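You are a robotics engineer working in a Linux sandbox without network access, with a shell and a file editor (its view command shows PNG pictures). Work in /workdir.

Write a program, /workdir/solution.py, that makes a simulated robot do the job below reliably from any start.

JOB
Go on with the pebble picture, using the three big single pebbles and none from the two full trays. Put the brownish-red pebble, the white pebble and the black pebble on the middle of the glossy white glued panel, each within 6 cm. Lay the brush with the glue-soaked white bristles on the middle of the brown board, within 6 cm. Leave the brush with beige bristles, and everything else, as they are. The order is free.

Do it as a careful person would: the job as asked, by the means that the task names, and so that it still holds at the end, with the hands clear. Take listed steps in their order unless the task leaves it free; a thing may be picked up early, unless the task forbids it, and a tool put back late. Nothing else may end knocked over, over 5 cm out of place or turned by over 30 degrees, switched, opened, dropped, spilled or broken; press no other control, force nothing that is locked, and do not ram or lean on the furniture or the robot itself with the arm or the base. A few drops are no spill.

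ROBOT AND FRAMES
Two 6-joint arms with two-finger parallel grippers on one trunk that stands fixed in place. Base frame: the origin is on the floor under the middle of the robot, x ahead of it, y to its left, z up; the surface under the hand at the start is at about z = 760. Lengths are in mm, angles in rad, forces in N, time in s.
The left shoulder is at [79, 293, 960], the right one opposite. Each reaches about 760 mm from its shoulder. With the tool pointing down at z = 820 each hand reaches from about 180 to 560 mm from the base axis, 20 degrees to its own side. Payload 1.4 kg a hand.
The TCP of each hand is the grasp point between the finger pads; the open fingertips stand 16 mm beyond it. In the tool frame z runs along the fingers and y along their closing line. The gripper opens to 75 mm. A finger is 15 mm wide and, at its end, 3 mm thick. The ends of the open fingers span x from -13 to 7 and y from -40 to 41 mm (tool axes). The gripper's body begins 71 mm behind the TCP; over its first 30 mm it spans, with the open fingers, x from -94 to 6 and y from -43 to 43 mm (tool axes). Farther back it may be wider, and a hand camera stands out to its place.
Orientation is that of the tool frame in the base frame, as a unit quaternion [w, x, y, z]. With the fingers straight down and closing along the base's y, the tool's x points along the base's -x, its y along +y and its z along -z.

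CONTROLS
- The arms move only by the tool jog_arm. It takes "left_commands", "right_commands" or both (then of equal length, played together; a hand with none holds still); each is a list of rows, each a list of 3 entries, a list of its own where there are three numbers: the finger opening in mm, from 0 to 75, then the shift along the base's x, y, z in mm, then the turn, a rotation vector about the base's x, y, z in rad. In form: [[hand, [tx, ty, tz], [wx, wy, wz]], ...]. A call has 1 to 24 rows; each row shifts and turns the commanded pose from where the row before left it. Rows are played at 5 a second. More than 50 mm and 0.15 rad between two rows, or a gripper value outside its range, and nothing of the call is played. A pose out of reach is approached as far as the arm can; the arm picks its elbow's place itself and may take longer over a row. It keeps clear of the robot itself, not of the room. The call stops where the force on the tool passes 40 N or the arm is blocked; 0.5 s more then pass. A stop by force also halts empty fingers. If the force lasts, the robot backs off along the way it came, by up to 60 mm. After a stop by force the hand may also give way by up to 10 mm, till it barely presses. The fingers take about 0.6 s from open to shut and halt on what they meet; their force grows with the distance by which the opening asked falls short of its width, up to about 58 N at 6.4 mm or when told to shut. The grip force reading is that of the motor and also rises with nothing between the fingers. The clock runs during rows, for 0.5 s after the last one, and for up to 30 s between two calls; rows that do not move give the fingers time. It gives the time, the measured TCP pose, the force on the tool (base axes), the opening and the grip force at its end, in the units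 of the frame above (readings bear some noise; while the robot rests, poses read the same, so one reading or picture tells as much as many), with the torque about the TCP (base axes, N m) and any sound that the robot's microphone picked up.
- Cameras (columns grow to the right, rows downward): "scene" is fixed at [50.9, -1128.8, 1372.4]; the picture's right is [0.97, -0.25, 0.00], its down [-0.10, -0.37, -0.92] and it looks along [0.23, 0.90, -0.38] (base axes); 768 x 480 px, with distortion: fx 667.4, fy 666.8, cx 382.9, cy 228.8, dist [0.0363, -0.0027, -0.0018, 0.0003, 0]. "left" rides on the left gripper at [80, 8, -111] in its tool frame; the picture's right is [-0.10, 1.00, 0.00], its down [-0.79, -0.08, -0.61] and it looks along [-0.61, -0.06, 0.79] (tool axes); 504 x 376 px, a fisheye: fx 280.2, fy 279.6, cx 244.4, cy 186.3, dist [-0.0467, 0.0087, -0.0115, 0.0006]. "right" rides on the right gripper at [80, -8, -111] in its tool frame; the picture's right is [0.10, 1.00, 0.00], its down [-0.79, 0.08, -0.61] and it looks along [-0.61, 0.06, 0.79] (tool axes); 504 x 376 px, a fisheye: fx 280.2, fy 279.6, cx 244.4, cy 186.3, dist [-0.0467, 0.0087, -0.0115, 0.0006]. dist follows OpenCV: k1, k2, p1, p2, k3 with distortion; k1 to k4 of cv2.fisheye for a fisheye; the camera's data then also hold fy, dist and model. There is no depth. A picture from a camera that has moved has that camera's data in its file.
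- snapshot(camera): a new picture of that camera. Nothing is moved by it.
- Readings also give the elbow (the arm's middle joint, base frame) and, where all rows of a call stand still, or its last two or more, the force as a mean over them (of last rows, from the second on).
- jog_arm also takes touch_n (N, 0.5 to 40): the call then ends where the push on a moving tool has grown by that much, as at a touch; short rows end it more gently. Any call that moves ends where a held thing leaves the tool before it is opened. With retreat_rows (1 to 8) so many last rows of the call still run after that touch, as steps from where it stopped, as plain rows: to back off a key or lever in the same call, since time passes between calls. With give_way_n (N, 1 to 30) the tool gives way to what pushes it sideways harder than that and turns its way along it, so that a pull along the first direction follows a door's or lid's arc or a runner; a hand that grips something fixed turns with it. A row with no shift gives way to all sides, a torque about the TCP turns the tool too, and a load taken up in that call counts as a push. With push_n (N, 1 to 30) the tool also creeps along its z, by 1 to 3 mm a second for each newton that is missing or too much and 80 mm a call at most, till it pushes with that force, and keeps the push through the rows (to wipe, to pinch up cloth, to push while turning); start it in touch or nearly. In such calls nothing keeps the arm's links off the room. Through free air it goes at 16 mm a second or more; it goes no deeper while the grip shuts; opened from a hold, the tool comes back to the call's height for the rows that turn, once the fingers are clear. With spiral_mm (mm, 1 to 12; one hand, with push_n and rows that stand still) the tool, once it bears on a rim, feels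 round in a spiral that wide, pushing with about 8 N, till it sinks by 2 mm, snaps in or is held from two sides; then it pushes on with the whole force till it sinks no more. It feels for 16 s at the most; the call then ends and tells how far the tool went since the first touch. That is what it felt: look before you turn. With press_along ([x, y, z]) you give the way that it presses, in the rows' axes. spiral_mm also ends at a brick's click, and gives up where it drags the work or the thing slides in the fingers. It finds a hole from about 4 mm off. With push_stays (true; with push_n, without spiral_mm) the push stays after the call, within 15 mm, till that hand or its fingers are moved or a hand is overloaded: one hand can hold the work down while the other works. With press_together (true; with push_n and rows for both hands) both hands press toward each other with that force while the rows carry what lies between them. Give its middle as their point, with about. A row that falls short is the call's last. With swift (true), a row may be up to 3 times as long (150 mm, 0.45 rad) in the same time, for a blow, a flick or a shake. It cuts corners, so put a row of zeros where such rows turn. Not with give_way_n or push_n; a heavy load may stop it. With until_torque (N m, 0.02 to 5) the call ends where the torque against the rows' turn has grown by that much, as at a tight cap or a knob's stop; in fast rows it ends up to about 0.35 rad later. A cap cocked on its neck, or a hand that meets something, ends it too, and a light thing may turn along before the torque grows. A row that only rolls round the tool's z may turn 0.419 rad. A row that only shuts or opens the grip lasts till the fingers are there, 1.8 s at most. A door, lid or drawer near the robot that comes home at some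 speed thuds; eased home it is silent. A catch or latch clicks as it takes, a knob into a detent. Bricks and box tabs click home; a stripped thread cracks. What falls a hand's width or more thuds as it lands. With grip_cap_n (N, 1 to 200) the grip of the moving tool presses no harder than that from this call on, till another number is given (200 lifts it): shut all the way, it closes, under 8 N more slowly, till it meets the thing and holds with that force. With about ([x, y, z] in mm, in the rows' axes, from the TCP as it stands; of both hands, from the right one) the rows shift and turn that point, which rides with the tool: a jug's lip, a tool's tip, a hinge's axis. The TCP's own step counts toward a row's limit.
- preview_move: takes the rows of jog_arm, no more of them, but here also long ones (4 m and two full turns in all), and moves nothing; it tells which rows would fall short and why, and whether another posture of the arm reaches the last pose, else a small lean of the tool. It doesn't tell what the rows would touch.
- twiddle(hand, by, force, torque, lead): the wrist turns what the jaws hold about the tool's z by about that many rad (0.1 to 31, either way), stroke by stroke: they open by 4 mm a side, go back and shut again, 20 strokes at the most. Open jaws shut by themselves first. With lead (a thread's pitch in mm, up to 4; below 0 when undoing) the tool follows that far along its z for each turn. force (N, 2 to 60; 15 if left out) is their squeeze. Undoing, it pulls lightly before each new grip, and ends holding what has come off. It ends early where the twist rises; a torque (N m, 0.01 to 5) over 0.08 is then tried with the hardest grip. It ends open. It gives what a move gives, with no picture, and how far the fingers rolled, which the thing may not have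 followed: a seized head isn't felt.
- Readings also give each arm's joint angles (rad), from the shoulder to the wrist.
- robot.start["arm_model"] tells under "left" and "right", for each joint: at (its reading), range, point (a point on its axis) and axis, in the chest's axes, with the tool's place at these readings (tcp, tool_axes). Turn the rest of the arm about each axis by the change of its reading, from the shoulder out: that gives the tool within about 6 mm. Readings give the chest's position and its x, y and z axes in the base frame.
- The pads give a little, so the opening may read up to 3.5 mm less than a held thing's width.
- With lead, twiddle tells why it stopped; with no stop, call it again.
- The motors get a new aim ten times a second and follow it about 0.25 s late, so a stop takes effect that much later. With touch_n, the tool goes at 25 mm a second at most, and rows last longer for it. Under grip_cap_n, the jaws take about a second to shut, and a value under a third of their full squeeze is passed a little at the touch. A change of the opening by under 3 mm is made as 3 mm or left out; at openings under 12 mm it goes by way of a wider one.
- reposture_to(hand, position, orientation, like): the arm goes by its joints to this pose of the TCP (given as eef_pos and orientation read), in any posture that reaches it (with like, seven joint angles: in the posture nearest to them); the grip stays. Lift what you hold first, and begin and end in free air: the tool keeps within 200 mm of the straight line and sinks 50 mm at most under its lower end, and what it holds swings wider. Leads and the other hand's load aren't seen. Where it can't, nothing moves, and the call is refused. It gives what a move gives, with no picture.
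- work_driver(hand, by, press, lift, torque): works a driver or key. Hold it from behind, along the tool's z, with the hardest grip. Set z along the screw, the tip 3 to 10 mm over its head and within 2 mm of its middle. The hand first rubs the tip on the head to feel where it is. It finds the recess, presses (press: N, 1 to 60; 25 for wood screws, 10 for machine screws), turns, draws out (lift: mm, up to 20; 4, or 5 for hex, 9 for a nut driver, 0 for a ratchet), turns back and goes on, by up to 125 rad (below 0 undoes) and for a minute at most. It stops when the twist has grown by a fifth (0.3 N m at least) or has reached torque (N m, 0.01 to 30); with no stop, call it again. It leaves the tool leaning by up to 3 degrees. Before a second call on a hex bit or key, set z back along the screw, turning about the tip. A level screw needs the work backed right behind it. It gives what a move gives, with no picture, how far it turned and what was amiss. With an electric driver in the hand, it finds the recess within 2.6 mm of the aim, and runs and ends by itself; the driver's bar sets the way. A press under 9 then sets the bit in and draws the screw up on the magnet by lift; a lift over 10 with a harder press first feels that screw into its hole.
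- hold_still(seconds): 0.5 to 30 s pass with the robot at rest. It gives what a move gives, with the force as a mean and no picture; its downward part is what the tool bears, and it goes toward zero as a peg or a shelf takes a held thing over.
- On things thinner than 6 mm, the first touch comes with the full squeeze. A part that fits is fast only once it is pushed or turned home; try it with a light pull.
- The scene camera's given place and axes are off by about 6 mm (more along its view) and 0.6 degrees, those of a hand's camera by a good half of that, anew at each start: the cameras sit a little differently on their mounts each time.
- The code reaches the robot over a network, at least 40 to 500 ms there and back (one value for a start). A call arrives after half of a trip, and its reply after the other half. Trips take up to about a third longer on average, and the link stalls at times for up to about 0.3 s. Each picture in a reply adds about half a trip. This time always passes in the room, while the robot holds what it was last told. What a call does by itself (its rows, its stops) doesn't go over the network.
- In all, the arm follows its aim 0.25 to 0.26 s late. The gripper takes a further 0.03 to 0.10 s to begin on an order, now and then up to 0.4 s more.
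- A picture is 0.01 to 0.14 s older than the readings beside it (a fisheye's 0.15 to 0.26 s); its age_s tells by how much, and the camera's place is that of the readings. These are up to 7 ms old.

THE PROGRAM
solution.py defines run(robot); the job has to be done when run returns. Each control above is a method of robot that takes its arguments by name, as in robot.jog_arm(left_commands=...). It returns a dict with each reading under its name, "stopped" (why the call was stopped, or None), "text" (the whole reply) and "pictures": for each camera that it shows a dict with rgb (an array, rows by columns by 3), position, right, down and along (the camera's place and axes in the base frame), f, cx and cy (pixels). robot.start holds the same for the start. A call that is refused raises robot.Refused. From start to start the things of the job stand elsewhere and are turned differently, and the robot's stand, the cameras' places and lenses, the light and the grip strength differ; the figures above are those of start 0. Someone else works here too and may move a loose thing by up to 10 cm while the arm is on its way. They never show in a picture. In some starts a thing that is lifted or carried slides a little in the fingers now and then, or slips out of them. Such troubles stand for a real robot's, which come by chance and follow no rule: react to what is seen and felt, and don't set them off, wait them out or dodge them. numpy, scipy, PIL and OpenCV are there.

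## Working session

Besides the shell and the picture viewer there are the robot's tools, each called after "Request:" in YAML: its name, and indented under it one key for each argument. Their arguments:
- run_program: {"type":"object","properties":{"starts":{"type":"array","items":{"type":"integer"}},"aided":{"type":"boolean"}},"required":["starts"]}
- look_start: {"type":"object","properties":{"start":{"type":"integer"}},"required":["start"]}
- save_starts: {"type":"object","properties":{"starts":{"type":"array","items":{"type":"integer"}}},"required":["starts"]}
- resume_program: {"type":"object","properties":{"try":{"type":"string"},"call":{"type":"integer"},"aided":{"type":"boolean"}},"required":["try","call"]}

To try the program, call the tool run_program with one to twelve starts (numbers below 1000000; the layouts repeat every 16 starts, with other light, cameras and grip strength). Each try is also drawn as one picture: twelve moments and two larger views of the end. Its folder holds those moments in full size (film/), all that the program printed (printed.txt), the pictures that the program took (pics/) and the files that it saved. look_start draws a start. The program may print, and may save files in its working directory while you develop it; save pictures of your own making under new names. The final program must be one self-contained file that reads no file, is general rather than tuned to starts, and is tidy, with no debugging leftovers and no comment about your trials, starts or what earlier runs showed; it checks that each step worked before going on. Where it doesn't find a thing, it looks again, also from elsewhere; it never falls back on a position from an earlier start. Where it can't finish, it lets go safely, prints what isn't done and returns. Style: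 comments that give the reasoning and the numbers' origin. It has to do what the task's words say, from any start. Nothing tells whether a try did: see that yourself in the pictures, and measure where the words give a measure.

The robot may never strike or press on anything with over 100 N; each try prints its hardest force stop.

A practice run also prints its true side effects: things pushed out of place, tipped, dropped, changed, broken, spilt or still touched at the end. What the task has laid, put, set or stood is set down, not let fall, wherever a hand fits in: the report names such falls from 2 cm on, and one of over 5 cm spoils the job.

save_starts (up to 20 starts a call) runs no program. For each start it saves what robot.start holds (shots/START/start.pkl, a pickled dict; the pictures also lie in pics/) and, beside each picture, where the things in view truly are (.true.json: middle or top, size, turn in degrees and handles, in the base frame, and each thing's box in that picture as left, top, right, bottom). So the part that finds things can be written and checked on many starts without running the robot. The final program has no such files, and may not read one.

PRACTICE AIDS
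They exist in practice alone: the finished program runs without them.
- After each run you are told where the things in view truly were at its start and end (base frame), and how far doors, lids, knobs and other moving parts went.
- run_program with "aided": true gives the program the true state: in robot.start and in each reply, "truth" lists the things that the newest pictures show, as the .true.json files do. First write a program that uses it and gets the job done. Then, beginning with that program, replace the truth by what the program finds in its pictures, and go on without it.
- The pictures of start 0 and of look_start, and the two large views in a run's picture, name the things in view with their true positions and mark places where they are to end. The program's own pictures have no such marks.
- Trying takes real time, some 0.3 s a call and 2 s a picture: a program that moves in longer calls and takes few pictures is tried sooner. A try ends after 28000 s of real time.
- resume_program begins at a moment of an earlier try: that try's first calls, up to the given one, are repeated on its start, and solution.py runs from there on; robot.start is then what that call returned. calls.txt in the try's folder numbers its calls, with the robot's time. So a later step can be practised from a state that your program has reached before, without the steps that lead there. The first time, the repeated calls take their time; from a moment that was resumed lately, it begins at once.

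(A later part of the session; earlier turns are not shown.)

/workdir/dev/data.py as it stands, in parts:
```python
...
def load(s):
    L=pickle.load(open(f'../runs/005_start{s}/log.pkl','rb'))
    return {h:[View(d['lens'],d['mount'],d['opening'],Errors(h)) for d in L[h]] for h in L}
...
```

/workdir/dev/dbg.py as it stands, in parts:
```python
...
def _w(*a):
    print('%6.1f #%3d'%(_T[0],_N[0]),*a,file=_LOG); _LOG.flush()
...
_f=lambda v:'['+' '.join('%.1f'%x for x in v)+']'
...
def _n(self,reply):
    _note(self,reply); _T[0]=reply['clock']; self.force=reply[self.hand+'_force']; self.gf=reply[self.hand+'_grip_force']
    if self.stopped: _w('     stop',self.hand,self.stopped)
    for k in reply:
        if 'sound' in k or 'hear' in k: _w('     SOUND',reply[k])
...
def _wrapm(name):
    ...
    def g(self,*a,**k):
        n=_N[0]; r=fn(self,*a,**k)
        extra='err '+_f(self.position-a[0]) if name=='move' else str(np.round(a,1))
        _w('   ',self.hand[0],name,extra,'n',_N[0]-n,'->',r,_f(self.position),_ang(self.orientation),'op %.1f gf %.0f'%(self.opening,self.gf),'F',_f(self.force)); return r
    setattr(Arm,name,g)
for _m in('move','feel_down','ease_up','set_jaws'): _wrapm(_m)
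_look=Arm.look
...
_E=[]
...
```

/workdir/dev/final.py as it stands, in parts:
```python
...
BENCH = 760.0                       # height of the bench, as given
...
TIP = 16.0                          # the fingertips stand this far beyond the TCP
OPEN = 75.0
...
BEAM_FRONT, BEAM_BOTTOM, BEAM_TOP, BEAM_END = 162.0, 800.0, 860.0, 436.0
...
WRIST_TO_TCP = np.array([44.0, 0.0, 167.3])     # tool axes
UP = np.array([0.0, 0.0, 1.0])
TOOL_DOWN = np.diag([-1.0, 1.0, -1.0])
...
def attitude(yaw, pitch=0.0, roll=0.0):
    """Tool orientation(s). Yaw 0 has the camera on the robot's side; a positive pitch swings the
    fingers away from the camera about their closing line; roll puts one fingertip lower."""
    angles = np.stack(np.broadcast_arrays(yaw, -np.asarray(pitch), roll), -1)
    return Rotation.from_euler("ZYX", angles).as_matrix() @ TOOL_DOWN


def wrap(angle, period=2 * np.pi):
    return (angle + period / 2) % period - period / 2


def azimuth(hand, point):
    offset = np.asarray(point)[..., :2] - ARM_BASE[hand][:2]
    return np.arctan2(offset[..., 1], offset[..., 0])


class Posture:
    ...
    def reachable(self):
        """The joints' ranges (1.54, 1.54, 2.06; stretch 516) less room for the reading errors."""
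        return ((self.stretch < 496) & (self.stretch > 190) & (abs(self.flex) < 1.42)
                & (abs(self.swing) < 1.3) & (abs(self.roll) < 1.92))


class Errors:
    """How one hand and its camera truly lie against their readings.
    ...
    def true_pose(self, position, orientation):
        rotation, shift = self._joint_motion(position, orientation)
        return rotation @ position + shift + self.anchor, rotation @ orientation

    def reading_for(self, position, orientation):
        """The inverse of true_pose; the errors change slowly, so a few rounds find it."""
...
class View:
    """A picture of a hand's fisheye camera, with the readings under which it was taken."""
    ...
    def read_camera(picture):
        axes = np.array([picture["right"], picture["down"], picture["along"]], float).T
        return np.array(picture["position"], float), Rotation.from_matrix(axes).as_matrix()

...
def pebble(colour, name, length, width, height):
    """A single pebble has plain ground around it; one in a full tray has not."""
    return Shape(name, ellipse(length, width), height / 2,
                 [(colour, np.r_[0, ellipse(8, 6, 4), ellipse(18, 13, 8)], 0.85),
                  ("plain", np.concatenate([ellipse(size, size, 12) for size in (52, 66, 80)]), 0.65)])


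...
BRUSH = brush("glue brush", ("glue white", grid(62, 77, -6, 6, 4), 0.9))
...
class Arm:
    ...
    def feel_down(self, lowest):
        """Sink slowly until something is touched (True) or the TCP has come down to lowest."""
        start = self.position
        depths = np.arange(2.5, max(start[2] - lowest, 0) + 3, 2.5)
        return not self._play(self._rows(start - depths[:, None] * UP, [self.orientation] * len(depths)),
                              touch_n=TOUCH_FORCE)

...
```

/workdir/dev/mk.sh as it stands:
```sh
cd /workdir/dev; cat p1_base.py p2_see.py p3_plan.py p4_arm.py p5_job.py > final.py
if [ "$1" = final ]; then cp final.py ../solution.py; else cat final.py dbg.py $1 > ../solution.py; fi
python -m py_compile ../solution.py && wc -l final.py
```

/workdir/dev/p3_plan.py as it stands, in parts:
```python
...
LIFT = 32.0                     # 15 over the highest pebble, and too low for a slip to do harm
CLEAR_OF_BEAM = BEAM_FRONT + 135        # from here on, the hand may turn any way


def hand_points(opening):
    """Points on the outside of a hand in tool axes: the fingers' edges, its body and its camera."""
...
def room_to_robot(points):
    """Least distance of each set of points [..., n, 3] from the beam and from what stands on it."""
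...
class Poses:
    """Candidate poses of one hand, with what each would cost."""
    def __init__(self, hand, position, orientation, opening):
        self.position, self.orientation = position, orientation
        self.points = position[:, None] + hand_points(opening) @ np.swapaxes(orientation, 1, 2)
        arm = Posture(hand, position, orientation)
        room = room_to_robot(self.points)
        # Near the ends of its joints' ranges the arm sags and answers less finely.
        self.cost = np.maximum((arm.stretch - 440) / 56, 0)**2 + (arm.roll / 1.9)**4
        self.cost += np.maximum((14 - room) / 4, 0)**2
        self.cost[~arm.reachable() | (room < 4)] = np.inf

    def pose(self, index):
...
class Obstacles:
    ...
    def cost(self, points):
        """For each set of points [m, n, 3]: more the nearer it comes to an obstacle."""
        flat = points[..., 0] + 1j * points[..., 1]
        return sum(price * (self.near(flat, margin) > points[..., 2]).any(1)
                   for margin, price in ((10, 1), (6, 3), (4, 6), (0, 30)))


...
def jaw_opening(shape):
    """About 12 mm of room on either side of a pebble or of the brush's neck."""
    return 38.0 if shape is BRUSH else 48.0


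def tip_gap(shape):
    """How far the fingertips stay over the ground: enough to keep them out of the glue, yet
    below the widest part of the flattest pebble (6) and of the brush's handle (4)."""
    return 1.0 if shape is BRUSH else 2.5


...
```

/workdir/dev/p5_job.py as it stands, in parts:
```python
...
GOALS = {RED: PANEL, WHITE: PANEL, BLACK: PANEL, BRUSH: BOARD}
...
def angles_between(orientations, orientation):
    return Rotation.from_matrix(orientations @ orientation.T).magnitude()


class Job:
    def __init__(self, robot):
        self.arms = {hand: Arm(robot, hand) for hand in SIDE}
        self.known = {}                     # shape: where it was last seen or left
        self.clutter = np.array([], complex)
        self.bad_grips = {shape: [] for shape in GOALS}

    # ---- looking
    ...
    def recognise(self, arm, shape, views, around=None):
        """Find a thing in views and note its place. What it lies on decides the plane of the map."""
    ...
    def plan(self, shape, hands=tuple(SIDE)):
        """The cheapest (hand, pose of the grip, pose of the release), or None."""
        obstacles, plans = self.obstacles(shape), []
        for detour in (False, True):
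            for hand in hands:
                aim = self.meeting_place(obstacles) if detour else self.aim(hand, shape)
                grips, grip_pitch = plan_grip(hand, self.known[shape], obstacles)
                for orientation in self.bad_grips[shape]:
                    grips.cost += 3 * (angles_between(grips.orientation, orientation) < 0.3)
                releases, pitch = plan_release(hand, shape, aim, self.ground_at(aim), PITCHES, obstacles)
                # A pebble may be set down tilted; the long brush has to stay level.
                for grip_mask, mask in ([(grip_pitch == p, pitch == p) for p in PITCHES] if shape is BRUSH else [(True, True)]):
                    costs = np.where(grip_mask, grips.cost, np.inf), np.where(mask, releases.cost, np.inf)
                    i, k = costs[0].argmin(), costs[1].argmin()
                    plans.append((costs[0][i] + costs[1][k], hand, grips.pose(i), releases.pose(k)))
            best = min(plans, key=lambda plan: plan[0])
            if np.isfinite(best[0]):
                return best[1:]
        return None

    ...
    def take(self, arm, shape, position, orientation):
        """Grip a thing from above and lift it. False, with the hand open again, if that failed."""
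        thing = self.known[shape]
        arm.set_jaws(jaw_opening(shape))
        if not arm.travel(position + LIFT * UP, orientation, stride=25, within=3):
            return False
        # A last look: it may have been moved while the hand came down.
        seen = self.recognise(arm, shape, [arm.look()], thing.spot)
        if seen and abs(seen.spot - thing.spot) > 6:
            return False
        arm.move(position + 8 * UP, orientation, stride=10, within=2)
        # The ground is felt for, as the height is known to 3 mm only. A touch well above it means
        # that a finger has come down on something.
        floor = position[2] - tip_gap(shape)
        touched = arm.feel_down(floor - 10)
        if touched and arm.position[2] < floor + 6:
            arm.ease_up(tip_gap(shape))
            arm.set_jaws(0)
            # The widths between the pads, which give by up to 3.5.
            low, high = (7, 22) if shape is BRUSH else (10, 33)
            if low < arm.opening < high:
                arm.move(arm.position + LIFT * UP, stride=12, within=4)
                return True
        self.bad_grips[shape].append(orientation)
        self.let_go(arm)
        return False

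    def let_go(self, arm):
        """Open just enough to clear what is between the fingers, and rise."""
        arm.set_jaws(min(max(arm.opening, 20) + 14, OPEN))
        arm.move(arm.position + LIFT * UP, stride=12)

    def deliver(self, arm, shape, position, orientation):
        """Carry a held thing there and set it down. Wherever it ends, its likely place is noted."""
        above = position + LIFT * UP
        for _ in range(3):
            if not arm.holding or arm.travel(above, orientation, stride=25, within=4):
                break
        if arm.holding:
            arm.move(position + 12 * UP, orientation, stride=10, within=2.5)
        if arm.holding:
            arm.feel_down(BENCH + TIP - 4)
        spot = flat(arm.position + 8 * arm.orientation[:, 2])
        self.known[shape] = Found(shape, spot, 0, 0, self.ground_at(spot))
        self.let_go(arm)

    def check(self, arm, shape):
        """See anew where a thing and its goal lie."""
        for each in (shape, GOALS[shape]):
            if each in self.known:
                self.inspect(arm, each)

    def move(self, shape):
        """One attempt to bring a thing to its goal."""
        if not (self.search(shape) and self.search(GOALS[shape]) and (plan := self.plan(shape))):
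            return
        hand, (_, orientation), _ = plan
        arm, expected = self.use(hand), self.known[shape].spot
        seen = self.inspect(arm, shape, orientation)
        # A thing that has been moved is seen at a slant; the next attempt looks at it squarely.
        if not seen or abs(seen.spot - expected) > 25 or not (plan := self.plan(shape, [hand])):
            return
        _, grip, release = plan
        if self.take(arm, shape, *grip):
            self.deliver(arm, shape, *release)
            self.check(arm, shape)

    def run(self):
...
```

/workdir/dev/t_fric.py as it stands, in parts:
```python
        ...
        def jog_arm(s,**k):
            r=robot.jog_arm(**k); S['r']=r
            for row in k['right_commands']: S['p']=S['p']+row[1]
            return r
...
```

Request:
run_program:
  starts: [0]

```text
start 0: the program ran to its end; ended at 87 s after 424 calls; force stops 0; side effects: none; picture: runs/008_start0/film.png
truly, at the start (base frame, mm): large veined round pebble middle [320.0, -117.0, 768.0], turned -68.0 degrees; glued panel top [521.0, -152.0, 768.0], turned 137.0 degrees; large chipped pebble middle [227.0, 85.0, 767.0], turned -111.0 degrees; large veined round pebble middle [240.0, -167.0, 766.0], turned 148.0 degrees; glue brush middle [299.0, 225.0, 764.0], turned 142.0 degrees; brown board top [488.0, 144.0, 768.0], turned 8.0 degrees; painted board middle [489.0, 139.0, 764.0], turned 8.0 degrees; paint brush middle [385.0, 399.0, 764.0], turned 88.0 degrees; bare panel middle [515.0, 350.0, 764.0], turned -88.0 degrees; glued panel middle [523.0, -154.0, 764.0], turned 137.0 degrees; paper sheet middle [550.0, -100.0, 760.0], its own corners [[402.0, 5.0, 760.0], [401.0, -205.0, 761.0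], [698.0, -205.0, 761.0], [699.0, 5.0, 760.0]], 100% lying open; veined round pebble middle [391.0, -390.0, 767.0], turned 66.0 degrees; small veined angular pebble middle [415.0, -380.0, 767.0], turned 22.0 degrees; chipped pebble middle [406.0, -390.0, 768.0], turned 111.0 degrees; large angular pebble middle [429.0, -391.0, 771.0], turned -136.0 degrees; round pebble middle [400.0, -406.0, 769.0], turned -29.0 degrees
truly, at the end (base frame, mm): large veined round pebble middle [320.0, -117.0, 768.0], turned -68.0 degrees; glued panel top [521.0, -152.0, 768.0], turned 137.0 degrees; large chipped pebble middle [227.0, 85.0, 767.0], turned -111.0 degrees; large veined round pebble middle [240.0, -167.0, 766.0], turned 148.0 degrees; glue brush middle [299.0, 225.0, 764.0], turned 142.0 degrees; brown board top [488.0, 144.0, 768.0], turned 8.0 degrees; glued panel middle [523.0, -154.0, 764.0], turned 137.0 degrees; paint brush middle [385.0, 399.0, 764.0], turned 88.0 degrees; paper sheet middle [550.0, -100.0, 760.0], its own corners [[402.0, 5.0, 760.0], [401.0, -205.0, 761.0], [698.0, -205.0, 761.0], [699.0, 5.0, 760.0]], 100% lying open; unpainted slat middle [480.0, 500.0, 764.0], turned -89.0 degrees; painted board middle [489.0, 139.0, 764.0], turned 8.0 degrees; small veined angular pebble middle [415.0, -380.0, 767.0], turned 22.0 degrees; veined round pebble middle [391.0, -390.0, 767.0], turned 66.0 degrees; bare panel middle [515.0, 350.0, 764.0], turned -88.0 degrees; chipped pebble middle [406.0, -390.0, 768.0], turned 111.0 degrees; long pebble middle [452.0, -380.0, 767.0], turned 14.0 degrees
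{'stopped': None, 'right hand would fall short': "row 3 (row 3: the arm would meet the robot's body; short by 10.0 mm and 0.0 rad; no clear posture reaches the last pose from here; it does with the tool turned by [-0.122, 0.227, 0.0] rad about the base axes)"}
{'stopped': None, 'right hand would fall short': "row 3 (row 3: the arm would meet the robot's body; short by 5.0 mm and 0.0 rad; no clear posture reaches the last pose from here; it does with the tool turned by [-0.035, 0.262, -0.017] rad about the base axes)"}
{'stopped': None, 'right hand would fall short': "row 3 (row 3: the arm would meet the robot's body; short by 9.0 mm and 0.0 rad; no clear posture reaches the last pose from here; it does with the tool turned by [-0.105, 0.227, -0.07] rad about the base axes)"}
```

```bash
cd /workdir/dev; export OMP_NUM_THREADS=1; cat > c12.py <<'E'
from data import *
import re
O=pickle.load(open('../runs/008_start0/prev.pkl','rb'))
sh=lambda t: 0 if not t else max(float(x) for x in re.findall(r'short by ([\d.]+) mm',t))
room=np.array([o[2] for o in O]); S=np.array([sh(o[3]) for o in O]); F=np.array([o[3] is not None for o in O])
for lo in range(-6,36,3):
    m=(room>=lo)&(room<lo+3); print(lo,m.sum(),F[m].sum(),np.sort(S[m&F]).astype(int))
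H=hand_points(48)
for o,s in zip(O,S):
    if (o[3] and o[2]>12) or (not o[3] and o[2]<2):
        pts=o[0]+H@attitude(*o[1]).T; i=np.argmin(room_to_robot(pts[:,None]))
        print('FAIL' if o[3] else 'ok  ',o[0].round(),np.degrees(o[1]).round(),'room %.0f short %d'%(o[2],s),H[i].round(),pts[i].round(), '' if not o[3] or 'body' in o[3] else o[3][:80])
E
python c12.py | head -90
```

```text
-6 37 32 [ 6  6  7  7  7  8  8  8  9  9  9  9 10 10 10 10 11 11 11 12 12 13 16 17
 18 21 25 25 26 29 31 32]
-3 35 21 [ 4  4  4  4  4  4  4  5  6  6  7  9  9 12 13 13 17 20 22 24 35]
0 32 13 [ 4  4  5  6  6  8  8  8 16 17 17 20 23]
3 31 5 [4 4 5 5 5]
6 41 2 [4 5]
9 36 3 [4 7 8]
12 32 1 [73]
15 25 0 []
18 16 1 [49]
21 24 1 [17]
24 39 0 []
27 18 0 []
30 26 1 [64]
33 28 1 [45]
ok   [214. 110. 812.] [28. 16. -6.] room -1 short 0 [ 108.  -22. -138.] [ 92.  37. 916.] 
ok   [181.   5. 778.] [  1. -16.  -6.] room -1 short 0 [ 108.  -22. -108.] [108.  -7. 913.] 
FAIL [195.  94. 778.] [  3. -24.  -6.] room 31 short 64 [ 7. 34. -7.] [188. 129. 784.] row 2, 3 (row 2: joint 4 at its end (1 is at the shoulder); short by 64.0 mm and
ok   [186.  58. 860.] [155.  22.   0.] room -1 short 0 [-12.  29.   8.] [161.  37. 857.] 
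ok   [ 192. -186.  860.] [137.  -8.   6.] room 0 short 0 [-18.  24.  -1.] [ 162. -191.  860.] 
ok   [ 204. -163.  778.] [59.  0.  6.] room 1 short 0 [  7.  49. -52.] [ 163. -146.  835.] 
ok   [224.  57. 795.] [20.  8.  0.] room 2 short 0 [ 108.   22. -138.] [ 98.  35. 917.] 
FAIL [199.  83. 860.] [ -5. -16.   0.] room 23 short 17 [  7. -27.  16.] [185.  57. 847.] row 2 (row 2: joint 4 at its end (1 is at the shoulder); short by 17.0 mm and 0.
ok   [ 253. -162.  778.] [54. 16.  0.] room -6 short 0 [ 108.   22. -108.] [ 156. -257.  852.] 
FAIL [204.  71. 795.] [ 33. -24.   6.] room 19 short 49 [ 7. 31.  5.] [181.  93. 796.] row 2, 3 (row 2: joint 4 at its end (1 is at the shoulder); short by 49.0 mm and
FAIL [193. 117. 860.] [-12. -24.   0.] room 13 short 73 [  7. -27.  16.] [175.  93. 848.] row 2, 3 (row 2: joint 4 at its end (1 is at the shoulder); short by 73.0 mm and
ok   [200.  90. 812.] [32.  8.  0.] room -5 short 0 [ 108.  -22. -138.] [105.   5. 934.] 
ok   [211.  22. 860.] [42. 22. -6.] room -2 short 0 [  78.   22. -138.] [ 96. -33. 956.] 
FAIL [213.  74. 812.] [  8. -24.   0.] room 34 short 45 [ 7. 27. 16.] [196.  99. 800.] row 2, 3 (row 2: joint 4 at its end (1 is at the shoulder); short by 45.0 mm and
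ok   [ 186. -160.  860.] [-34.  16.  -6.] room 2 short 0 [  7. -31.   5.] [ 164. -182.  857.] 
ok   [ 199. -155.  860.] [131.   8.  -6.] room 1 short 0 [-18.  31.  -1.] [ 163. -161.  860.] 
ok   [195. -70. 860.] [ 5. 16. -6.] room -3 short 0 [ 108.   22. -138.] [ 52. -46. 960.] 
ok   [ 210. -118.  860.] [-52.  16.   0.] room -1 short 0 [ 108.  -22. -138.] [105. -20. 963.] 
ok   [185. -33. 860.] [ -0. -16.   0.] room 2 short 0 [ 108.   22. -108.] [111. -11. 994.] 
ok   [180. -63. 795.] [ 19. -16.  -6.] room 1 short 0 [ 7. 34. -7.] [163. -32. 800.] 
ok   [211. -30. 860.] [-38.   8.   0.] room -1 short 0 [ 108.  -22. -138.] [ 98.  30. 982.] 
ok   [188. -71. 778.] [ 44. -24.   0.] room 1 short 0 [  7.  42. -29.] [163. -37. 808.] 
ok   [207.  43. 778.] [23.  0.  0.] room -6 short 0 [ 108.   22. -108.] [ 99.  22. 886.] 
ok   [196.  93. 795.] [5. 8. 6.] room -2 short 0 [ 108.  -22. -138.] [ 74.  46. 914.] 
ok   [239. -23. 812.] [-29.  22.   0.] room -2 short 0 [ 108.  -22. -138.] [ 96.  32. 899.] 
ok   [247.   1. 860.] [18. 16.  0.] room -0 short 0 [ 108.   22. -138.] [105. -22. 963.] 
ok   [204. -36. 860.] [11.  0.  0.] room -2 short 0 [ 108.   22. -108.] [ 94. -34. 968.] 
ok   [ 200. -225.  812.] [34.  0.  0.] room -0 short 0 [ 108.   22. -108.] [  98. -268.  920.] 
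ok   [206.  -5. 860.] [145.   0.   0.] room -3 short 0 [-94.  43. -71.] [105.  14. 931.] 
ok   [185.  -4. 860.] [165.  16.   0.] room -4 short 0 [-94.  29. -54.] [104. -13. 938.] 
ok   [196.  49. 860.] [114.  16.   0.] room 2 short 0 [-12.  29.   8.] [164.  49. 856.] 
ok   [199. -18. 795.] [ 63. -24.   0.] room 1 short 0 [  7.  49. -52.] [163.  17. 845.] 
ok   [ 200. -225.  778.] [21.  0.  0.] room -1 short 0 [ 108.  -22. -108.] [ 107. -284.  886.] 
ok   [ 190. -263.  860.] [54. -8.  0.] room -1 short 0 [ 7. 31.  5.] [ 161. -251.  856.] 
ok   [ 178. -227.  860.] [-16.   0.   0.] room 1 short 0 [  7. -31.   5.] [ 163. -255.  855.] 
ok   [ 190. -154.  860.] [-48.  -8.  -6.] room 0 short 0 [  7. -31.   5.] [ 162. -169.  859.] 
```

```bash
cd /workdir/dev; export OMP_NUM_THREADS=1; cat > p4_arm.py <<'E'


# ---------------------------------------------------------------------------------------------
# Moving an arm
#
# Friction holds the tool 4 to 9 mm behind its command in height, and the arm is soft: about 0.4 N
# for each further mm. The force readings are too unsteady to show so light a touch, but the
# position is read to 0.1 mm. So a touch is known by the tool no longer following.

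GRIP_FORCE = 30.0       # a hundred times the weight of a pebble or the brush
STALL = 7.0             # mm of command without answer: about 3 N; sticking joints give up to 4 mm


def angles_of(hand, position, orientation):
    """Yaw, pitch and roll, the yaw counted the way round that the roll joint can go."""
    yaw, pitch, roll = Rotation.from_matrix(orientation @ TOOL_DOWN).as_euler("ZYX")
    heading = azimuth(hand, position - orientation @ WRIST_TO_TCP)
    return np.array([heading + wrap(yaw - heading), -pitch, roll])


def straight_way(hand, start, end, stride, turning=0.13):
    """Poses from one to another, at most stride and turning apart, eased so that a load is not jerked."""
    angles = angles_of(hand, *start)
    shift, swing = end[0] - start[0], angles_of(hand, *end) - angles
    # Easing makes the longest step 1.5 times the mean one.
    count = int(np.ceil(1.5 * max(np.linalg.norm(shift) / stride, abs(swing).sum() / turning, 0.1)))
    t = np.arange(1, count + 1)[:, None] / count
    t = t * t * (3 - 2 * t)
    return start[0] + t * shift, attitude(*(angles + t * swing).T)


def whole_way(hand, stops, stride, turning=0.13):
    legs = [straight_way(hand, a, b, stride, turning) for a, b in zip(stops, stops[1:])]
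    return [np.concatenate(part) for part in zip(*legs)]


class Arm:
    """One arm, spoken to in true poses."""

    def __init__(self, robot, hand):
        self.robot, self.hand = robot, hand
        self.errors = Errors(hand)
        self.bench = None               # the bench's colour in this hand's camera
        self.jaws = OPEN                # the opening last asked for
        self.lead = np.zeros(3)         # how far the commanded position is ahead of the reading
        self._note(robot.start)
        place, axes = View.read_camera(robot.start["pictures"][hand])
        self.mount = (self.read_orientation.T @ (place - self.read_position), self.read_orientation.T @ axes)

    def _note(self, reply):
        w, x, y, z = reply[self.hand + "_orientation"]
        self.read_orientation = Rotation.from_quat([x, y, z, w]).as_matrix()
        self.read_position = np.array(reply[self.hand + "_eef_pos"], float)
        self.opening = reply[self.hand + "_opening"]

    @property
    def pose(self):
        return self.errors.true_pose(self.read_position, self.read_orientation)

    @property
    def position(self):
        return self.pose[0]

    @property
    def orientation(self):
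        return self.pose[1]

    @property
    def holding(self):
        """Empty jaws shut to 0; the thinnest thing, the brush on its edge, reads over 4."""
        return self.jaws == 0 and self.opening > 4

    def _play(self, rows, **options):
        """Play rows of (shift, turn). False if they were stopped."""
        for first in range(0, len(rows), 24):
            part, before = rows[first:first + 24], self.read_position
            commands = [[self.jaws, list(map(float, shift)), list(map(float, spin))] for shift, spin in part]
            reply = self.robot.jog_arm(**{self.hand + "_commands": commands}, **options)
            self._note(reply)
            self.lead += np.sum([shift for shift, _ in part], 0) - (self.read_position - before)
            if reply["stopped"] or np.linalg.norm(self.lead) > 30 or "out of reach" in reply["text"]:
                self.lead[:] = 0        # the robot has taken the command back to where the tool is
            if reply["stopped"]:
                return False
        return True

    def _rows(self, positions, orientations):
        rows, p, r = [], self.read_position, self.read_orientation
        for pose in zip(positions, orientations):
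            next_p, next_r = self.errors.reading_for(*pose)
            rows.append((next_p - p, Rotation.from_matrix(next_r @ r.T).as_rotvec()))
            p, r = next_p, next_r
        return rows

    def move(self, position, orientation, stride=36):
        """Go straight there, to within the joints' friction. False if stopped."""
        rows = self._rows(*straight_way(self.hand, self.pose, (np.array(position, float), orientation), stride))
        # The lead left by the last move is given up on the way, or it would add to the new one.
        share = self.lead / max(len(rows), 3)
        rows += [REST] * max(3 - len(rows), 0)
        return self._play([(shift - share, spin) for shift, spin in rows] + [REST])

    def _route(self, position, orientation):
        """Stops on a way there. Where the straight one grazes the beam, the hand backs away from
        it, turns, and comes in again."""
        ends = self.pose, (np.array(position, float), orientation)

        def room(stops):
            positions, orientations = whole_way(self.hand, stops, 12)
            poses = Poses(self.hand, positions, orientations, self.opening)
            return min(poses.room.min(), 12) - 20 * np.mean(~poses.reachable)

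        detours = [[ends[0], *[(np.maximum(p, [BEAM_FRONT + out, -np.inf, 0]), r) for p, r in ends], ends[1]]
                   for out in (60, 85, 110, 135)]
        return max([list(ends)] + detours, key=lambda stops: room(stops) - 1.5 * (len(stops) > 2))

    def travel(self, position, orientation, stride=36):
        stops = self._route(position, orientation)
        return all(self.move(*stop, stride) for stop in stops[1:])

    def can_come_down(self, position, orientation):
        """Whether the robot, which keeps clear of its body by its readings, would go there."""
        stops = self._route(position + LIFT * UP, orientation) + [(position, orientation)]
        rows = self._rows(*whole_way(self.hand, stops, 200, turning=0.6))[:24]
        commands = [[self.jaws, shift.tolist(), spin.tolist()] for shift, spin in rows]
        commands[0][1] = (rows[0][0] - self.lead).tolist()
        return not self.robot.preview_move(**{self.hand + "_commands": commands}).get(self.hand + " hand would fall short")

    def _step(self, over, rise):
        """One small step in height that also steers the TCP over a place."""
        aside = np.clip(0.7 * (over - self.position)[:2], -5, 5)
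        (shift, spin), = self._rows([self.position + [*aside, rise]], [self.orientation])
        return self._play([(shift, spin)])

    def sink(self, position):
        """Come down towards the pose of a grip or release until the tool rests on something.
        False if there is nothing down to 12 mm below it."""
        mark, idle = self.position[2], -12.0        # friction first has to change sides
        while (height := self.position[2] - position[2]) > -12:
            drop = np.clip(height / 3, 2.5, 5)
            moved_on = self._step(position, -drop)
            idle += drop
            if self.position[2] < mark - 1.2:
                mark, idle = self.position[2], 0.0
            if idle > STALL or not moved_on:
                return True
        return False

    def ease_up(self, over, gap):
        """After a touch, hover gap above it, exactly over a place."""
        floor = self.position[2]
        self._step(over, STALL + 3)
        for _ in range(10):
            if self.position[2] > floor + gap - 0.7:
                break
            self._step(over, 2)
        # Taking the upward pull off again keeps the jaws from climbing over a round pebble.
        self._step(over, -5)
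        for _ in range(3):
            if np.linalg.norm((self.position - over)[:2]) > 1.5:
                self._step(over, 0)

    def set_jaws(self, opening):
        if opening != self.jaws:
            self.jaws = float(opening)
            self._play([REST], grip_cap_n=GRIP_FORCE)
            self._play([REST])          # the jaws start late; this gives them time to settle

    def look(self):
        picture = self.robot.snapshot(camera=self.hand)["pictures"][self.hand]
        return View(picture, self.mount, self.opening, self.errors)
E
python - <<'E'
def edit(fn,pairs):
    s=open(fn).read()
    for a,b in pairs:
        assert a in s,(fn,a)
        s=s.replace(a,b)
    open(fn,'w').write(s)
edit('p4_arm.py',[('''STALL = 7.0 ''','''REST = (np.zeros(3), np.zeros(3))
STALL = 7.0 ''')])
edit('p3_plan.py',[('''        room = room_to_robot(self.points)
''','''        self.room, self.reachable = room_to_robot(self.points), arm.reachable()
'''),('''        self.cost += np.maximum((14 - room) / 4, 0)**2
        self.cost[~arm.reachable() | (room < 4)] = np.inf
''','''        self.cost += np.maximum((18 - self.room) / 6, 0)**2
        self.cost[~self.reachable | (self.room < 4)] = np.inf
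'''),('CLEAR_OF_BEAM = BEAM_FRONT + 135        # from here on, the hand may turn any way\n','')])
edit('p5_job.py',[
('''        self.bad_grips = {shape: [] for shape in GOALS}
''','''        self.bad_grips = {shape: [] for shape in GOALS}     # (orientation, what it costs from now on)
'''),
('''                for orientation in self.bad_grips[shape]:
                    grips.cost += 3 * (angles_between(grips.orientation, orientation) < 0.3)
''','''                for orientation, price in self.bad_grips[shape]:
                    grips.cost += price * np.maximum(1 - angles_between(grips.orientation, orientation) / 0.3, 0)
'''),
('''        arm.set_jaws(jaw_opening(shape))
        if not arm.travel(position + LIFT * UP, orientation, stride=25, within=3):
            return False
        # A last look: it may have been moved while the hand came down.
        seen = self.recognise(arm, shape, [arm.look()], thing.spot)
        if seen and abs(seen.spot - thing.spot) > 6:
            return False
        arm.move(position + 8 * UP, orientation, stride=10, within=2)
        # The ground is felt for, as the height is known to 3 mm only. A touch well above it means
        # that a finger has come down on something.
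        floor = position[2] - tip_gap(shape)
        touched = arm.feel_down(floor - 10)
        if touched and arm.position[2] < floor + 6:
            arm.ease_up(tip_gap(shape))
            arm.set_jaws(0)
''','''        if not arm.travel(position + LIFT * UP, orientation, stride=25):
            return False
        # A last look: it may have been moved while the hand came down.
        seen = self.recognise(arm, shape, [arm.look()], thing.spot)
        if seen:
            shift = seen.spot - thing.spot
            if abs(shift) > 8 or (shape is BRUSH and abs(wrap(seen.yaw - thing.yaw)) > 0.15):
                return False
            position = position + [shift.real, shift.imag, 0]
        # The ground is felt for, as the height is known to 3 mm only. A touch well above it means
        # that a finger has come down on something.
        if arm.sink(position) and arm.position[2] < position[2] - tip_gap(shape) + 5.5:
            arm.ease_up(position, tip_gap(shape))
            arm.set_jaws(0)
'''),
('''                arm.move(arm.position + LIFT * UP, stride=12, within=4)
                return True
        self.bad_grips[shape].append(orientation)
''','''                arm.move(position + (LIFT + 4) * UP, orientation, stride=12)
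                return True
        self.bad_grips[shape].append((orientation, 4))
'''),
('arm.move(arm.position + LIFT * UP, stride=12)','arm.move(arm.position + (LIFT + 4) * UP, arm.orientation, stride=12)'),
('arm.travel(above, orientation, stride=25, within=4)','arm.travel(above, orientation, stride=25)'),
('''            arm.move(position + 12 * UP, orientation, stride=10, within=2.5)
        if arm.holding:
            arm.feel_down(BENCH + TIP - 4)
''','''            arm.sink(position)
'''),
('''        if not seen or abs(seen.spot - expected) > 25 or not (plan := self.plan(shape, [hand])):
            return
        _, grip, release = plan
        if self.take(arm, shape, *grip):
            self.deliver(arm, shape, *release)
            self.check(arm, shape)
''','''        if not seen or abs(seen.spot - expected) > 25:
            return
        arm.set_jaws(jaw_opening(shape))
        for _ in range(25):
            if not (plan := self.plan(shape, [hand])):
                return
            _, grip, release = plan
            if arm.can_come_down(*grip):
                if self.take(arm, shape, *grip):
                    self.deliver(arm, shape, *release)
                    self.check(arm, shape)
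                return
            self.bad_grips[shape].append((grip[1], 6))
''')])
edit('dbg.py',[("if self.stopped: _w('     stop',self.hand,self.stopped)","if reply['stopped']: _w('     stop',self.hand,reply['stopped']); _E.append('STOP:'+reply['stopped'][:70])"),
("('move','feel_down','ease_up','set_jaws')","('move','sink','ease_up','set_jaws','can_come_down')"),
("if name=='move' else str(np.round(a,1))","if name!='set_jaws' else str(a[0])"),
("'F',_f(self.force))","'lead',_f(self.lead))"),
("        n=_N[0]; r=fn(self,*a,**k)\n","        n=_N[0]; r=fn(self,*a,**k)\n        if n==_N[0]: return r\n"),
])
E
bash mk.sh
```

```text
1118 final.py
```

Request:
run_program:
  starts: [0,2]

```text
start 0: the program ran to its end; ended at 349 s after 250 calls; force stops 0; side effects: none; picture: runs/009_start0/film.png
truly, at the start (base frame, mm): large veined round pebble middle [320.0, -117.0, 768.0], turned -68.0 degrees; glued panel top [521.0, -152.0, 768.0], turned 137.0 degrees; large chipped pebble middle [227.0, 85.0, 767.0], turned -111.0 degrees; large veined round pebble middle [240.0, -167.0, 766.0], turned 148.0 degrees; glue brush middle [299.0, 225.0, 764.0], turned 142.0 degrees; brown board top [488.0, 144.0, 768.0], turned 8.0 degrees; painted board middle [489.0, 139.0, 764.0], turned 8.0 degrees; paint brush middle [385.0, 399.0, 764.0], turned 88.0 degrees; bare panel middle [515.0, 350.0, 764.0], turned -88.0 degrees; glued panel middle [523.0, -154.0, 764.0], turned 137.0 degrees; paper sheet middle [550.0, -100.0, 760.0], its own corners [[402.0, 5.0, 760.0], [401.0, -205.0, 761.0], [698.0, -205.0, 761.0], [699.0, 5.0, 760.0]], 100% lying open; veined round pebble middle [391.0, -390.0, 767.0], turned 66.0 degrees; small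 veined angular pebble middle [415.0, -380.0, 767.0], turned 22.0 degrees; chipped pebble middle [406.0, -390.0, 768.0], turned 111.0 degrees; large angular pebble middle [429.0, -391.0, 771.0], turned -136.0 degrees; round pebble middle [400.0, -406.0, 769.0], turned -29.0 degrees
truly, at the end (base frame, mm): large veined round pebble middle [536.0, -121.0, 777.0], turned -160.0 degrees; glued panel top [525.0, -150.0, 768.0], turned 139.0 degrees; large chipped pebble middle [550.0, -168.0, 776.0], turned -127.0 degrees; large veined round pebble middle [501.0, -160.0, 774.0], turned -129.0 degrees; glue brush middle [493.0, 141.0, 772.0], turned 174.0 degrees; brown board top [488.0, 137.0, 768.0], turned 8.0 degrees; paint brush middle [385.0, 399.0, 764.0], turned 88.0 degrees; veined round pebble middle [391.0, -390.0, 767.0], turned 66.0 degrees; round pebble middle [400.0, -406.0, 769.0], turned -29.0 degrees; speckled round pebble middle [399.0, -423.0, 767.0], turned -142.0 degrees; chipped pebble middle [406.0, -390.0, 768.0], turned 111.0 degrees; small veined round pebble middle [399.0, -437.0, 767.0], turned -80.0 degrees; speckled round pebble middle [400.0, -455.0, 767.0], turned 147.0 degrees; small veined angular pebble middle [415.0, -380.0, 767.0], turned 22.0 degrees; speckled long pebble middle [412.0, -429.0, 766.0], turned 34.0 degrees; round pebble middle [395.0, -474.0, 770.0], turned 125.0 degrees
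s:l s:r m:brown m:white m:black m:glue  t=348

start 2: the program ran to its end; ended at 308 s after 248 calls; force stops 0; side effects: none; picture: runs/009_start2/film.png
truly, at the start (base frame, mm): large veined round pebble middle [250.0, -9.0, 768.0], turned -140.0 degrees; glued panel top [482.0, -98.0, 768.0], turned 135.0 degrees; large chipped pebble middle [305.0, 12.0, 767.0], turned -134.0 degrees; large veined round pebble middle [182.0, -146.0, 766.0], turned 53.0 degrees; glue brush middle [241.0, 160.0, 764.0], turned -110.0 degrees; brown board top [559.0, 167.0, 768.0], turned -101.0 degrees; painted board middle [554.0, 168.0, 764.0], turned -101.0 degrees; bare panel middle [515.0, 400.0, 764.0], turned -88.0 degrees; paint brush middle [385.0, 449.0, 764.0], turned 88.0 degrees; glued panel middle [484.0, -100.0, 764.0], turned 135.0 degrees; paper sheet middle [550.0, -50.0, 760.0], its own corners [[402.0, 55.0, 760.0], [401.0, -155.0, 760.0], [698.0, -155.0, 761.0], [699.0, 55.0, 760.0]], 100% lying open; lid middle [680.0, 360.0, 806.0], turned -90.0 degrees; small long pebble middle [400.0, -328.0, 766.0], turned -166.0 degrees; veined round pebble middle [391.0, -340.0, 767.0], turned 66.0 degrees; small veined angular pebble middle [415.0, -330.0, 767.0], turned 22.0 degrees; red paint pot middle [680.0, 360.0, 784.0], turned -90.0 degrees
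truly, at the end (base frame, mm): large veined round pebble middle [491.0, -68.0, 777.0], turned -157.0 degrees; glued panel top [485.0, -97.0, 768.0], turned 136.0 degrees; large chipped pebble middle [507.0, -113.0, 776.0], turned -114.0 degrees; large veined round pebble middle [459.0, -111.0, 774.0], turned 20.0 degrees; glue brush middle [553.0, 167.0, 772.0], turned -15.0 degrees; brown board top [559.0, 166.0, 768.0], turned -101.0 degrees; round pebble middle [395.0, -424.0, 770.0], turned 125.0 degrees; speckled round pebble middle [400.0, -405.0, 767.0], turned 147.0 degrees; small veined round pebble middle [399.0, -387.0, 767.0], turned -80.0 degrees; paint brush middle [385.0, 449.0, 764.0], turned 88.0 degrees; speckled round pebble middle [399.0, -373.0, 767.0], turned -142.0 degrees; speckled round pebble middle [397.0, -446.0, 768.0], turned -159.0 degrees; round pebble middle [400.0, -356.0, 769.0], turned -29.0 degrees; veined round pebble middle [391.0, -340.0, 767.0], turned 66.0 degrees; speckled round pebble middle [415.0, -394.0, 770.0], turned -163.0 degrees; round pebble middle [415.0, -415.0, 768.0], turned -149.0 degrees
s:l s:r m:brown m:white m:black m:glue  t=308
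```

```bash
cd /workdir/runs/009_start0; ls . film pics | head -50 | tr '\n' ' '; echo; grep -E "sink|ease_up|TAKE|DELIV|TEXT|SOUND|set_jaws (0|[23][0-9]\.)|move err" log.txt | sed -n '20,200p' | cut -c1-150
```

```text
.: calls.txt film film.png log.pkl log.txt pics printed.txt solution.py  film: 00_0s.png 01_21s.png 02_52s.png 03_75s.png 04_98s.png 05_116s.png 06_144s.png 07_174s.png 08_207s.png 09_247s.png 10_308s.png 11_349s.png  pics: 000_left.json 000_left.png 000_right.json 000_right.png 000_scene.json 000_scene.png 006_left.json 006_left.png 009_left.json 009_left.png 011_left.json 011_left.png 014_left.json 014_left.png 016_left.json 016_left.png 019_left.json 019_left.png 021_left.json 021_left.png 029_right.json 029_right.png 032_right.json 032_right.png 034_right.json 
  79.8 # 33     r move err [-1.4 -1.9 -5.2] n 1 -> True [488.6 -121.9 874.8] (24 17 -1) op 75.0 gf 0 lead [1.4 1.9 5.2]
  93.0 # 35     r move err [0.1 -0.2 -1.6] n 1 -> True [319.2 -120.2 857.4] (109 1 1) op 75.0 gf 0 lead [-0.1 0.3 1.7]
  96.2 # 39 TAKE  brownish-red pebble  
  97.9 # 40     r move err [1.2 0.3 3.3] n 1 -> True [320.6 -120.7 813.8] (114 1 -1) op 47.0 gf 0 lead [-1.2 -0.2 -3.4]
 109.9 # 54     r sink err [0.4 0.2 -3.0] n 13 -> True [319.6 -121.4 775.5] (114 1 -1) op 47.0 gf 1 lead [-0.5 -1.0 -11.3]
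 118.0 # 63     r ease_up err [-0.3 -0.3 -0.4] n 9 -> None [319.0 -121.9 778.1] (114 1 0) op 47.0 gf 0 lead [0.6 -1.1 -0.8]
 120.8 # 65     r set_jaws 0 n 2 -> None [320.3 -121.9 778.0] (114 0 -1) op 22.4 gf 28 lead [-0.7 -1.1 -0.7]
 122.7 # 66     r move err [-2.7 -2.8 -4.9] n 1 -> True [316.6 -124.4 809.6] (114 0 1) op 22.4 gf 28 lead [2.6 2.8 5.0]
 122.7 # 66 DELIVER  brownish-red pebble  
 128.2 # 67     r move err [-2.4 0.3 3.0] n 1 -> True [520.8 -127.2 822.8] (21 16 0) op 22.4 gf 29 lead [2.4 -0.3 -3.0]
 140.7 # 81     r sink err [0.4 0.4 -3.8] n 14 -> True [523.6 -127.0 784.0] (21 17 0) op 22.4 gf 29 lead [-0.7 -0.2 -13.8]
 142.5 # 83     r set_jaws 36.4 n 2 -> None [523.9 -126.7 782.6] (21 16 0) op 36.4 gf 0 lead [-1.0 -0.5 -12.4]
 144.4 # 84     r move err [-3.6 -1.5 -10.1] n 1 -> True [520.4 -128.2 808.6] (21 15 -1) op 36.4 gf 0 lead [3.4 1.5 10.2]
 147.9 # 87     r move err [-0.8 -1.5 -6.2] n 1 -> True [503.7 -135.5 857.6] (20 16 0) op 75.0 gf 0 lead [0.7 1.5 6.2]
 150.1 # 89     r move err [-1.6 3.0 -3.8] n 1 -> True [436.2 -180.7 914.2] (20 8 0) op 75.0 gf 0 lead [1.5 -3.1 3.8]
 155.8 # 91     r move err [1.7 -0.6 2.5] n 1 -> True [227.5 80.2 858.8] (60 1 0) op 75.0 gf 0 lead [-1.7 0.6 -2.6]
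 159.0 # 95 TAKE  white pebble  
 160.7 # 96     r move err [0.9 0.3 6.5] n 1 -> True [224.7 81.2 817.0] (60 0 0) op 47.0 gf 0 lead [-0.9 -0.2 -6.5]
 173.6 #111     r sink err [0.6 1.1 -2.9] n 14 -> True [223.5 81.5 775.6] (60 0 0) op 47.0 gf 0 lead [-0.8 -4.9 -14.7]
 179.8 #118     r ease_up err [0.2 -0.4 2.3] n 7 -> None [223.1 80.0 780.8] (60 0 0) op 47.0 gf 0 lead [0.8 0.2 -4.8]
 182.6 #120     r set_jaws 0 n 2 -> None [224.3 81.4 779.8] (60 0 0) op 21.4 gf 28 lead [-0.4 -1.2 -3.8]
 184.5 #121     r move err [-1.1 -4.8 -7.2] n 1 -> True [221.8 75.7 807.3] (60 -1 0) op 21.4 gf 28 lead [1.1 4.7 7.4]
 184.5 #121 DELIVER  white pebble  
 191.1 #123     r move err [-2.7 0.4 3.0] n 2 -> True [534.8 -176.8 822.9] (44 23 0) op 21.4 gf 28 lead [2.7 -0.4 -3.0]
 202.8 #136     r sink err [5.4 1.9 -0.3] n 13 -> True [542.8 -175.2 787.6] (45 25 -1) op 21.4 gf 28 lead [-12.5 -3.5 -15.0]
 204.8 #138     r set_jaws 35.4 n 2 -> None [538.9 -175.6 784.1] (45 25 -1) op 35.3 gf 0 lead [-8.6 -3.1 -11.4]
 206.7 #139     r move err [-5.1 -0.6 -9.2] n 1 -> True [533.8 -176.2 811.0] (44 22 1) op 35.3 gf 0 lead [5.0 0.6 9.5]
 210.5 #142     r move err [-3.1 -2.5 -7.3] n 1 -> True [525.2 -189.8 853.8] (41 16 0) op 75.0 gf 0 lead [2.9 2.5 7.4]
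 214.4 #144     r move err [0.6 -2.1 4.2] n 1 -> True [524.9 -167.4 865.3] (-20 17 0) op 75.0 gf 0 lead [-0.5 2.1 -4.3]
 223.3 #147     r move err [-2.3 -2.3 -6.0] n 2 -> True [537.4 -165.5 857.5] (119 -7 1) op 75.0 gf 0 lead [2.2 2.4 6.1]
 227.9 #149     r move err [-1.3 -0.4 -3.6] n 1 -> True [475.2 -231.1 914.4] (61 6 -1) op 75.0 gf 0 lead [1.2 0.3 3.5]
 234.1 #151     r move err [0.1 -1.4 0.1] n 1 -> True [240.5 -172.2 853.8] (-30 1 -1) op 75.0 gf 0 lead [-0.1 1.3 -0.3]
 237.9 #155 TAKE  black pebble  
 239.7 #156     r move err [1.6 -0.9 3.0] n 1 -> True [238.2 -168.9 813.5] (-31 0 1) op 47.0 gf 0 lead [-1.6 0.9 -3.0]
 250.7 #169     r sink err [-0.2 -0.0 -2.0] n 12 -> True [235.8 -168.5 776.5] (-31 0 0) op 47.0 gf 0 lead [-0.0 0.6 -9.2]
 253.4 #172     r ease_up err [-0.1 -0.4 -1.0] n 3 -> None [236.0 -168.9 777.5] (-31 0 0) op 47.0 gf 0 lead [2.7 2.5 -3.1]
 256.4 #174     r set_jaws 0 n 2 -> None [236.7 -168.3 776.7] (-31 0 0) op 20.9 gf 28 lead [2.0 1.9 -2.3]
 258.3 #175     r move err [-3.2 -2.5 -4.5] n 1 -> True [232.9 -171.0 810.0] (-31 0 0) op 20.9 gf 28 lead [3.1 2.5 4.6]
 258.3 #175 DELIVER  black pebble  
 262.8 #176     r move err [-1.4 0.9 4.5] n 1 -> True [496.4 -162.8 823.8] (47 8 0) op 20.9 gf 28 lead [1.4 -0.9 -4.5]
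 274.4 #189     r sink err [1.5 0.4 -5.0] n 13 -> True [499.3 -163.3 782.3] (47 8 0) op 20.9 gf 28 lead [-0.0 0.3 -11.1]
 276.2 #191     r set_jaws 34.9 n 2 -> None [499.9 -163.0 782.2] (47 8 0) op 34.8 gf 0 lead [-0.6 0.0 -11.0]
 278.1 #192     r move err [-4.6 -1.8 -7.7] n 1 -> True [495.3 -164.8 810.5] (47 7 1) op 34.9 gf 0 lead [4.5 1.8 7.9]
 281.6 #195     r move err [-2.5 1.7 -5.7] n 1 -> True [490.2 -169.5 855.1] (50 8 0) op 74.9 gf 0 lead [2.4 -1.8 5.8]
 283.6 #197     r move err [1.7 1.3 -5.7] n 1 -> True [471.0 -219.9 912.4] (50 8 0) op 74.9 gf 0 lead [-1.8 -1.4 5.6]
 286.7 #199     r move err [-0.3 -0.2 -0.3] n 1 -> True [470.7 -220.1 912.1] (50 8 0) op 74.9 gf 0 lead [0.3 0.2 0.3]
 290.0 #200     r move err [4.3 0.1 -2.0] n 1 -> True [304.3 -399.9 978.0] (1 0 0) op 74.9 gf 0 lead [-4.3 -0.1 2.0]
 292.7 #201     l move err [-0.3 -0.3 2.1] n 1 -> True [277.7 243.4 906.1] (-40 1 0) op 75.0 gf 0 lead [0.2 0.3 -2.2]
 296.5 #204     l set_jaws 38.0 n 2 -> None [277.3 242.9 905.3] (-40 1 0) op 38.2 gf 0 lead [0.6 0.8 -1.3]
 296.5 #205 TAKE  glue brush  
 298.8 #206     l move err [3.5 1.1 3.5] n 1 -> True [295.5 230.0 813.3] (-38 9 1) op 38.2 gf 0 lead [-3.5 -1.2 -3.6]
 310.1 #219     l sink err [-0.8 0.3 -1.3] n 12 -> True [288.9 231.4 776.5] (-38 8 0) op 38.0 gf 0 lead [0.8 -0.8 -9.9]
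 311.9 #221     l ease_up err [-0.7 0.4 -0.8] n 2 -> None [289.0 231.5 777.0] (-38 8 0) op 38.0 gf 0 lead [1.6 -1.3 -5.4]
 315.4 #223     l set_jaws 0 n 2 -> None [288.8 229.5 776.8] (-38 8 0) op 14.2 gf 28 lead [1.8 0.7 -5.3]
 317.3 #224     l move err [-4.1 -0.3 -3.9] n 1 -> True [285.6 230.8 809.9] (-38 8 0) op 14.2 gf 29 lead [4.1 0.4 4.0]
 317.3 #224 DELIVER  glue brush  
 321.0 #225     l move err [-1.0 0.7 3.5] n 1 -> True [484.9 145.9 821.3] (-5 9 1) op 14.2 gf 29 lead [1.0 -0.7 -3.6]
 333.5 #239     l sink err [-0.5 -0.0 -4.8] n 14 -> True [485.5 145.1 781.0] (-5 9 1) op 14.2 gf 28 lead [-0.7 -0.2 -13.4]
 337.4 #242     l move err [-4.0 2.5 -9.5] n 1 -> True [482.7 149.3 807.6] (-5 8 1) op 34.1 gf 0 lead [3.9 -2.5 9.9]
 341.6 #245     l move err [1.1 2.7 -4.8] n 1 -> True [442.6 155.8 902.1] (-9 8 0) op 74.9 gf 0 lead [-1.3 -2.8 4.7]
 343.5 #247     l move err [-2.8 1.7 -1.2] n 1 -> True [391.4 163.2 920.7] (-11 8 0) op 74.9 gf 0 lead [2.9 -1.7 1.3]
 345.5 #249     l move err [-1.4 0.1 -2.0] n 1 -> True [389.9 163.3 918.7] (-11 8 0) op 74.9 gf 0 lead [1.4 -0.1 2.0]
 348.6 #250     l move err [-1.6 -0.5 -2.1] n 1 -> True [298.4 399.5 977.9] (0 0 0) op 74.9 gf 0 lead [1.5 0.4 2.1]
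```

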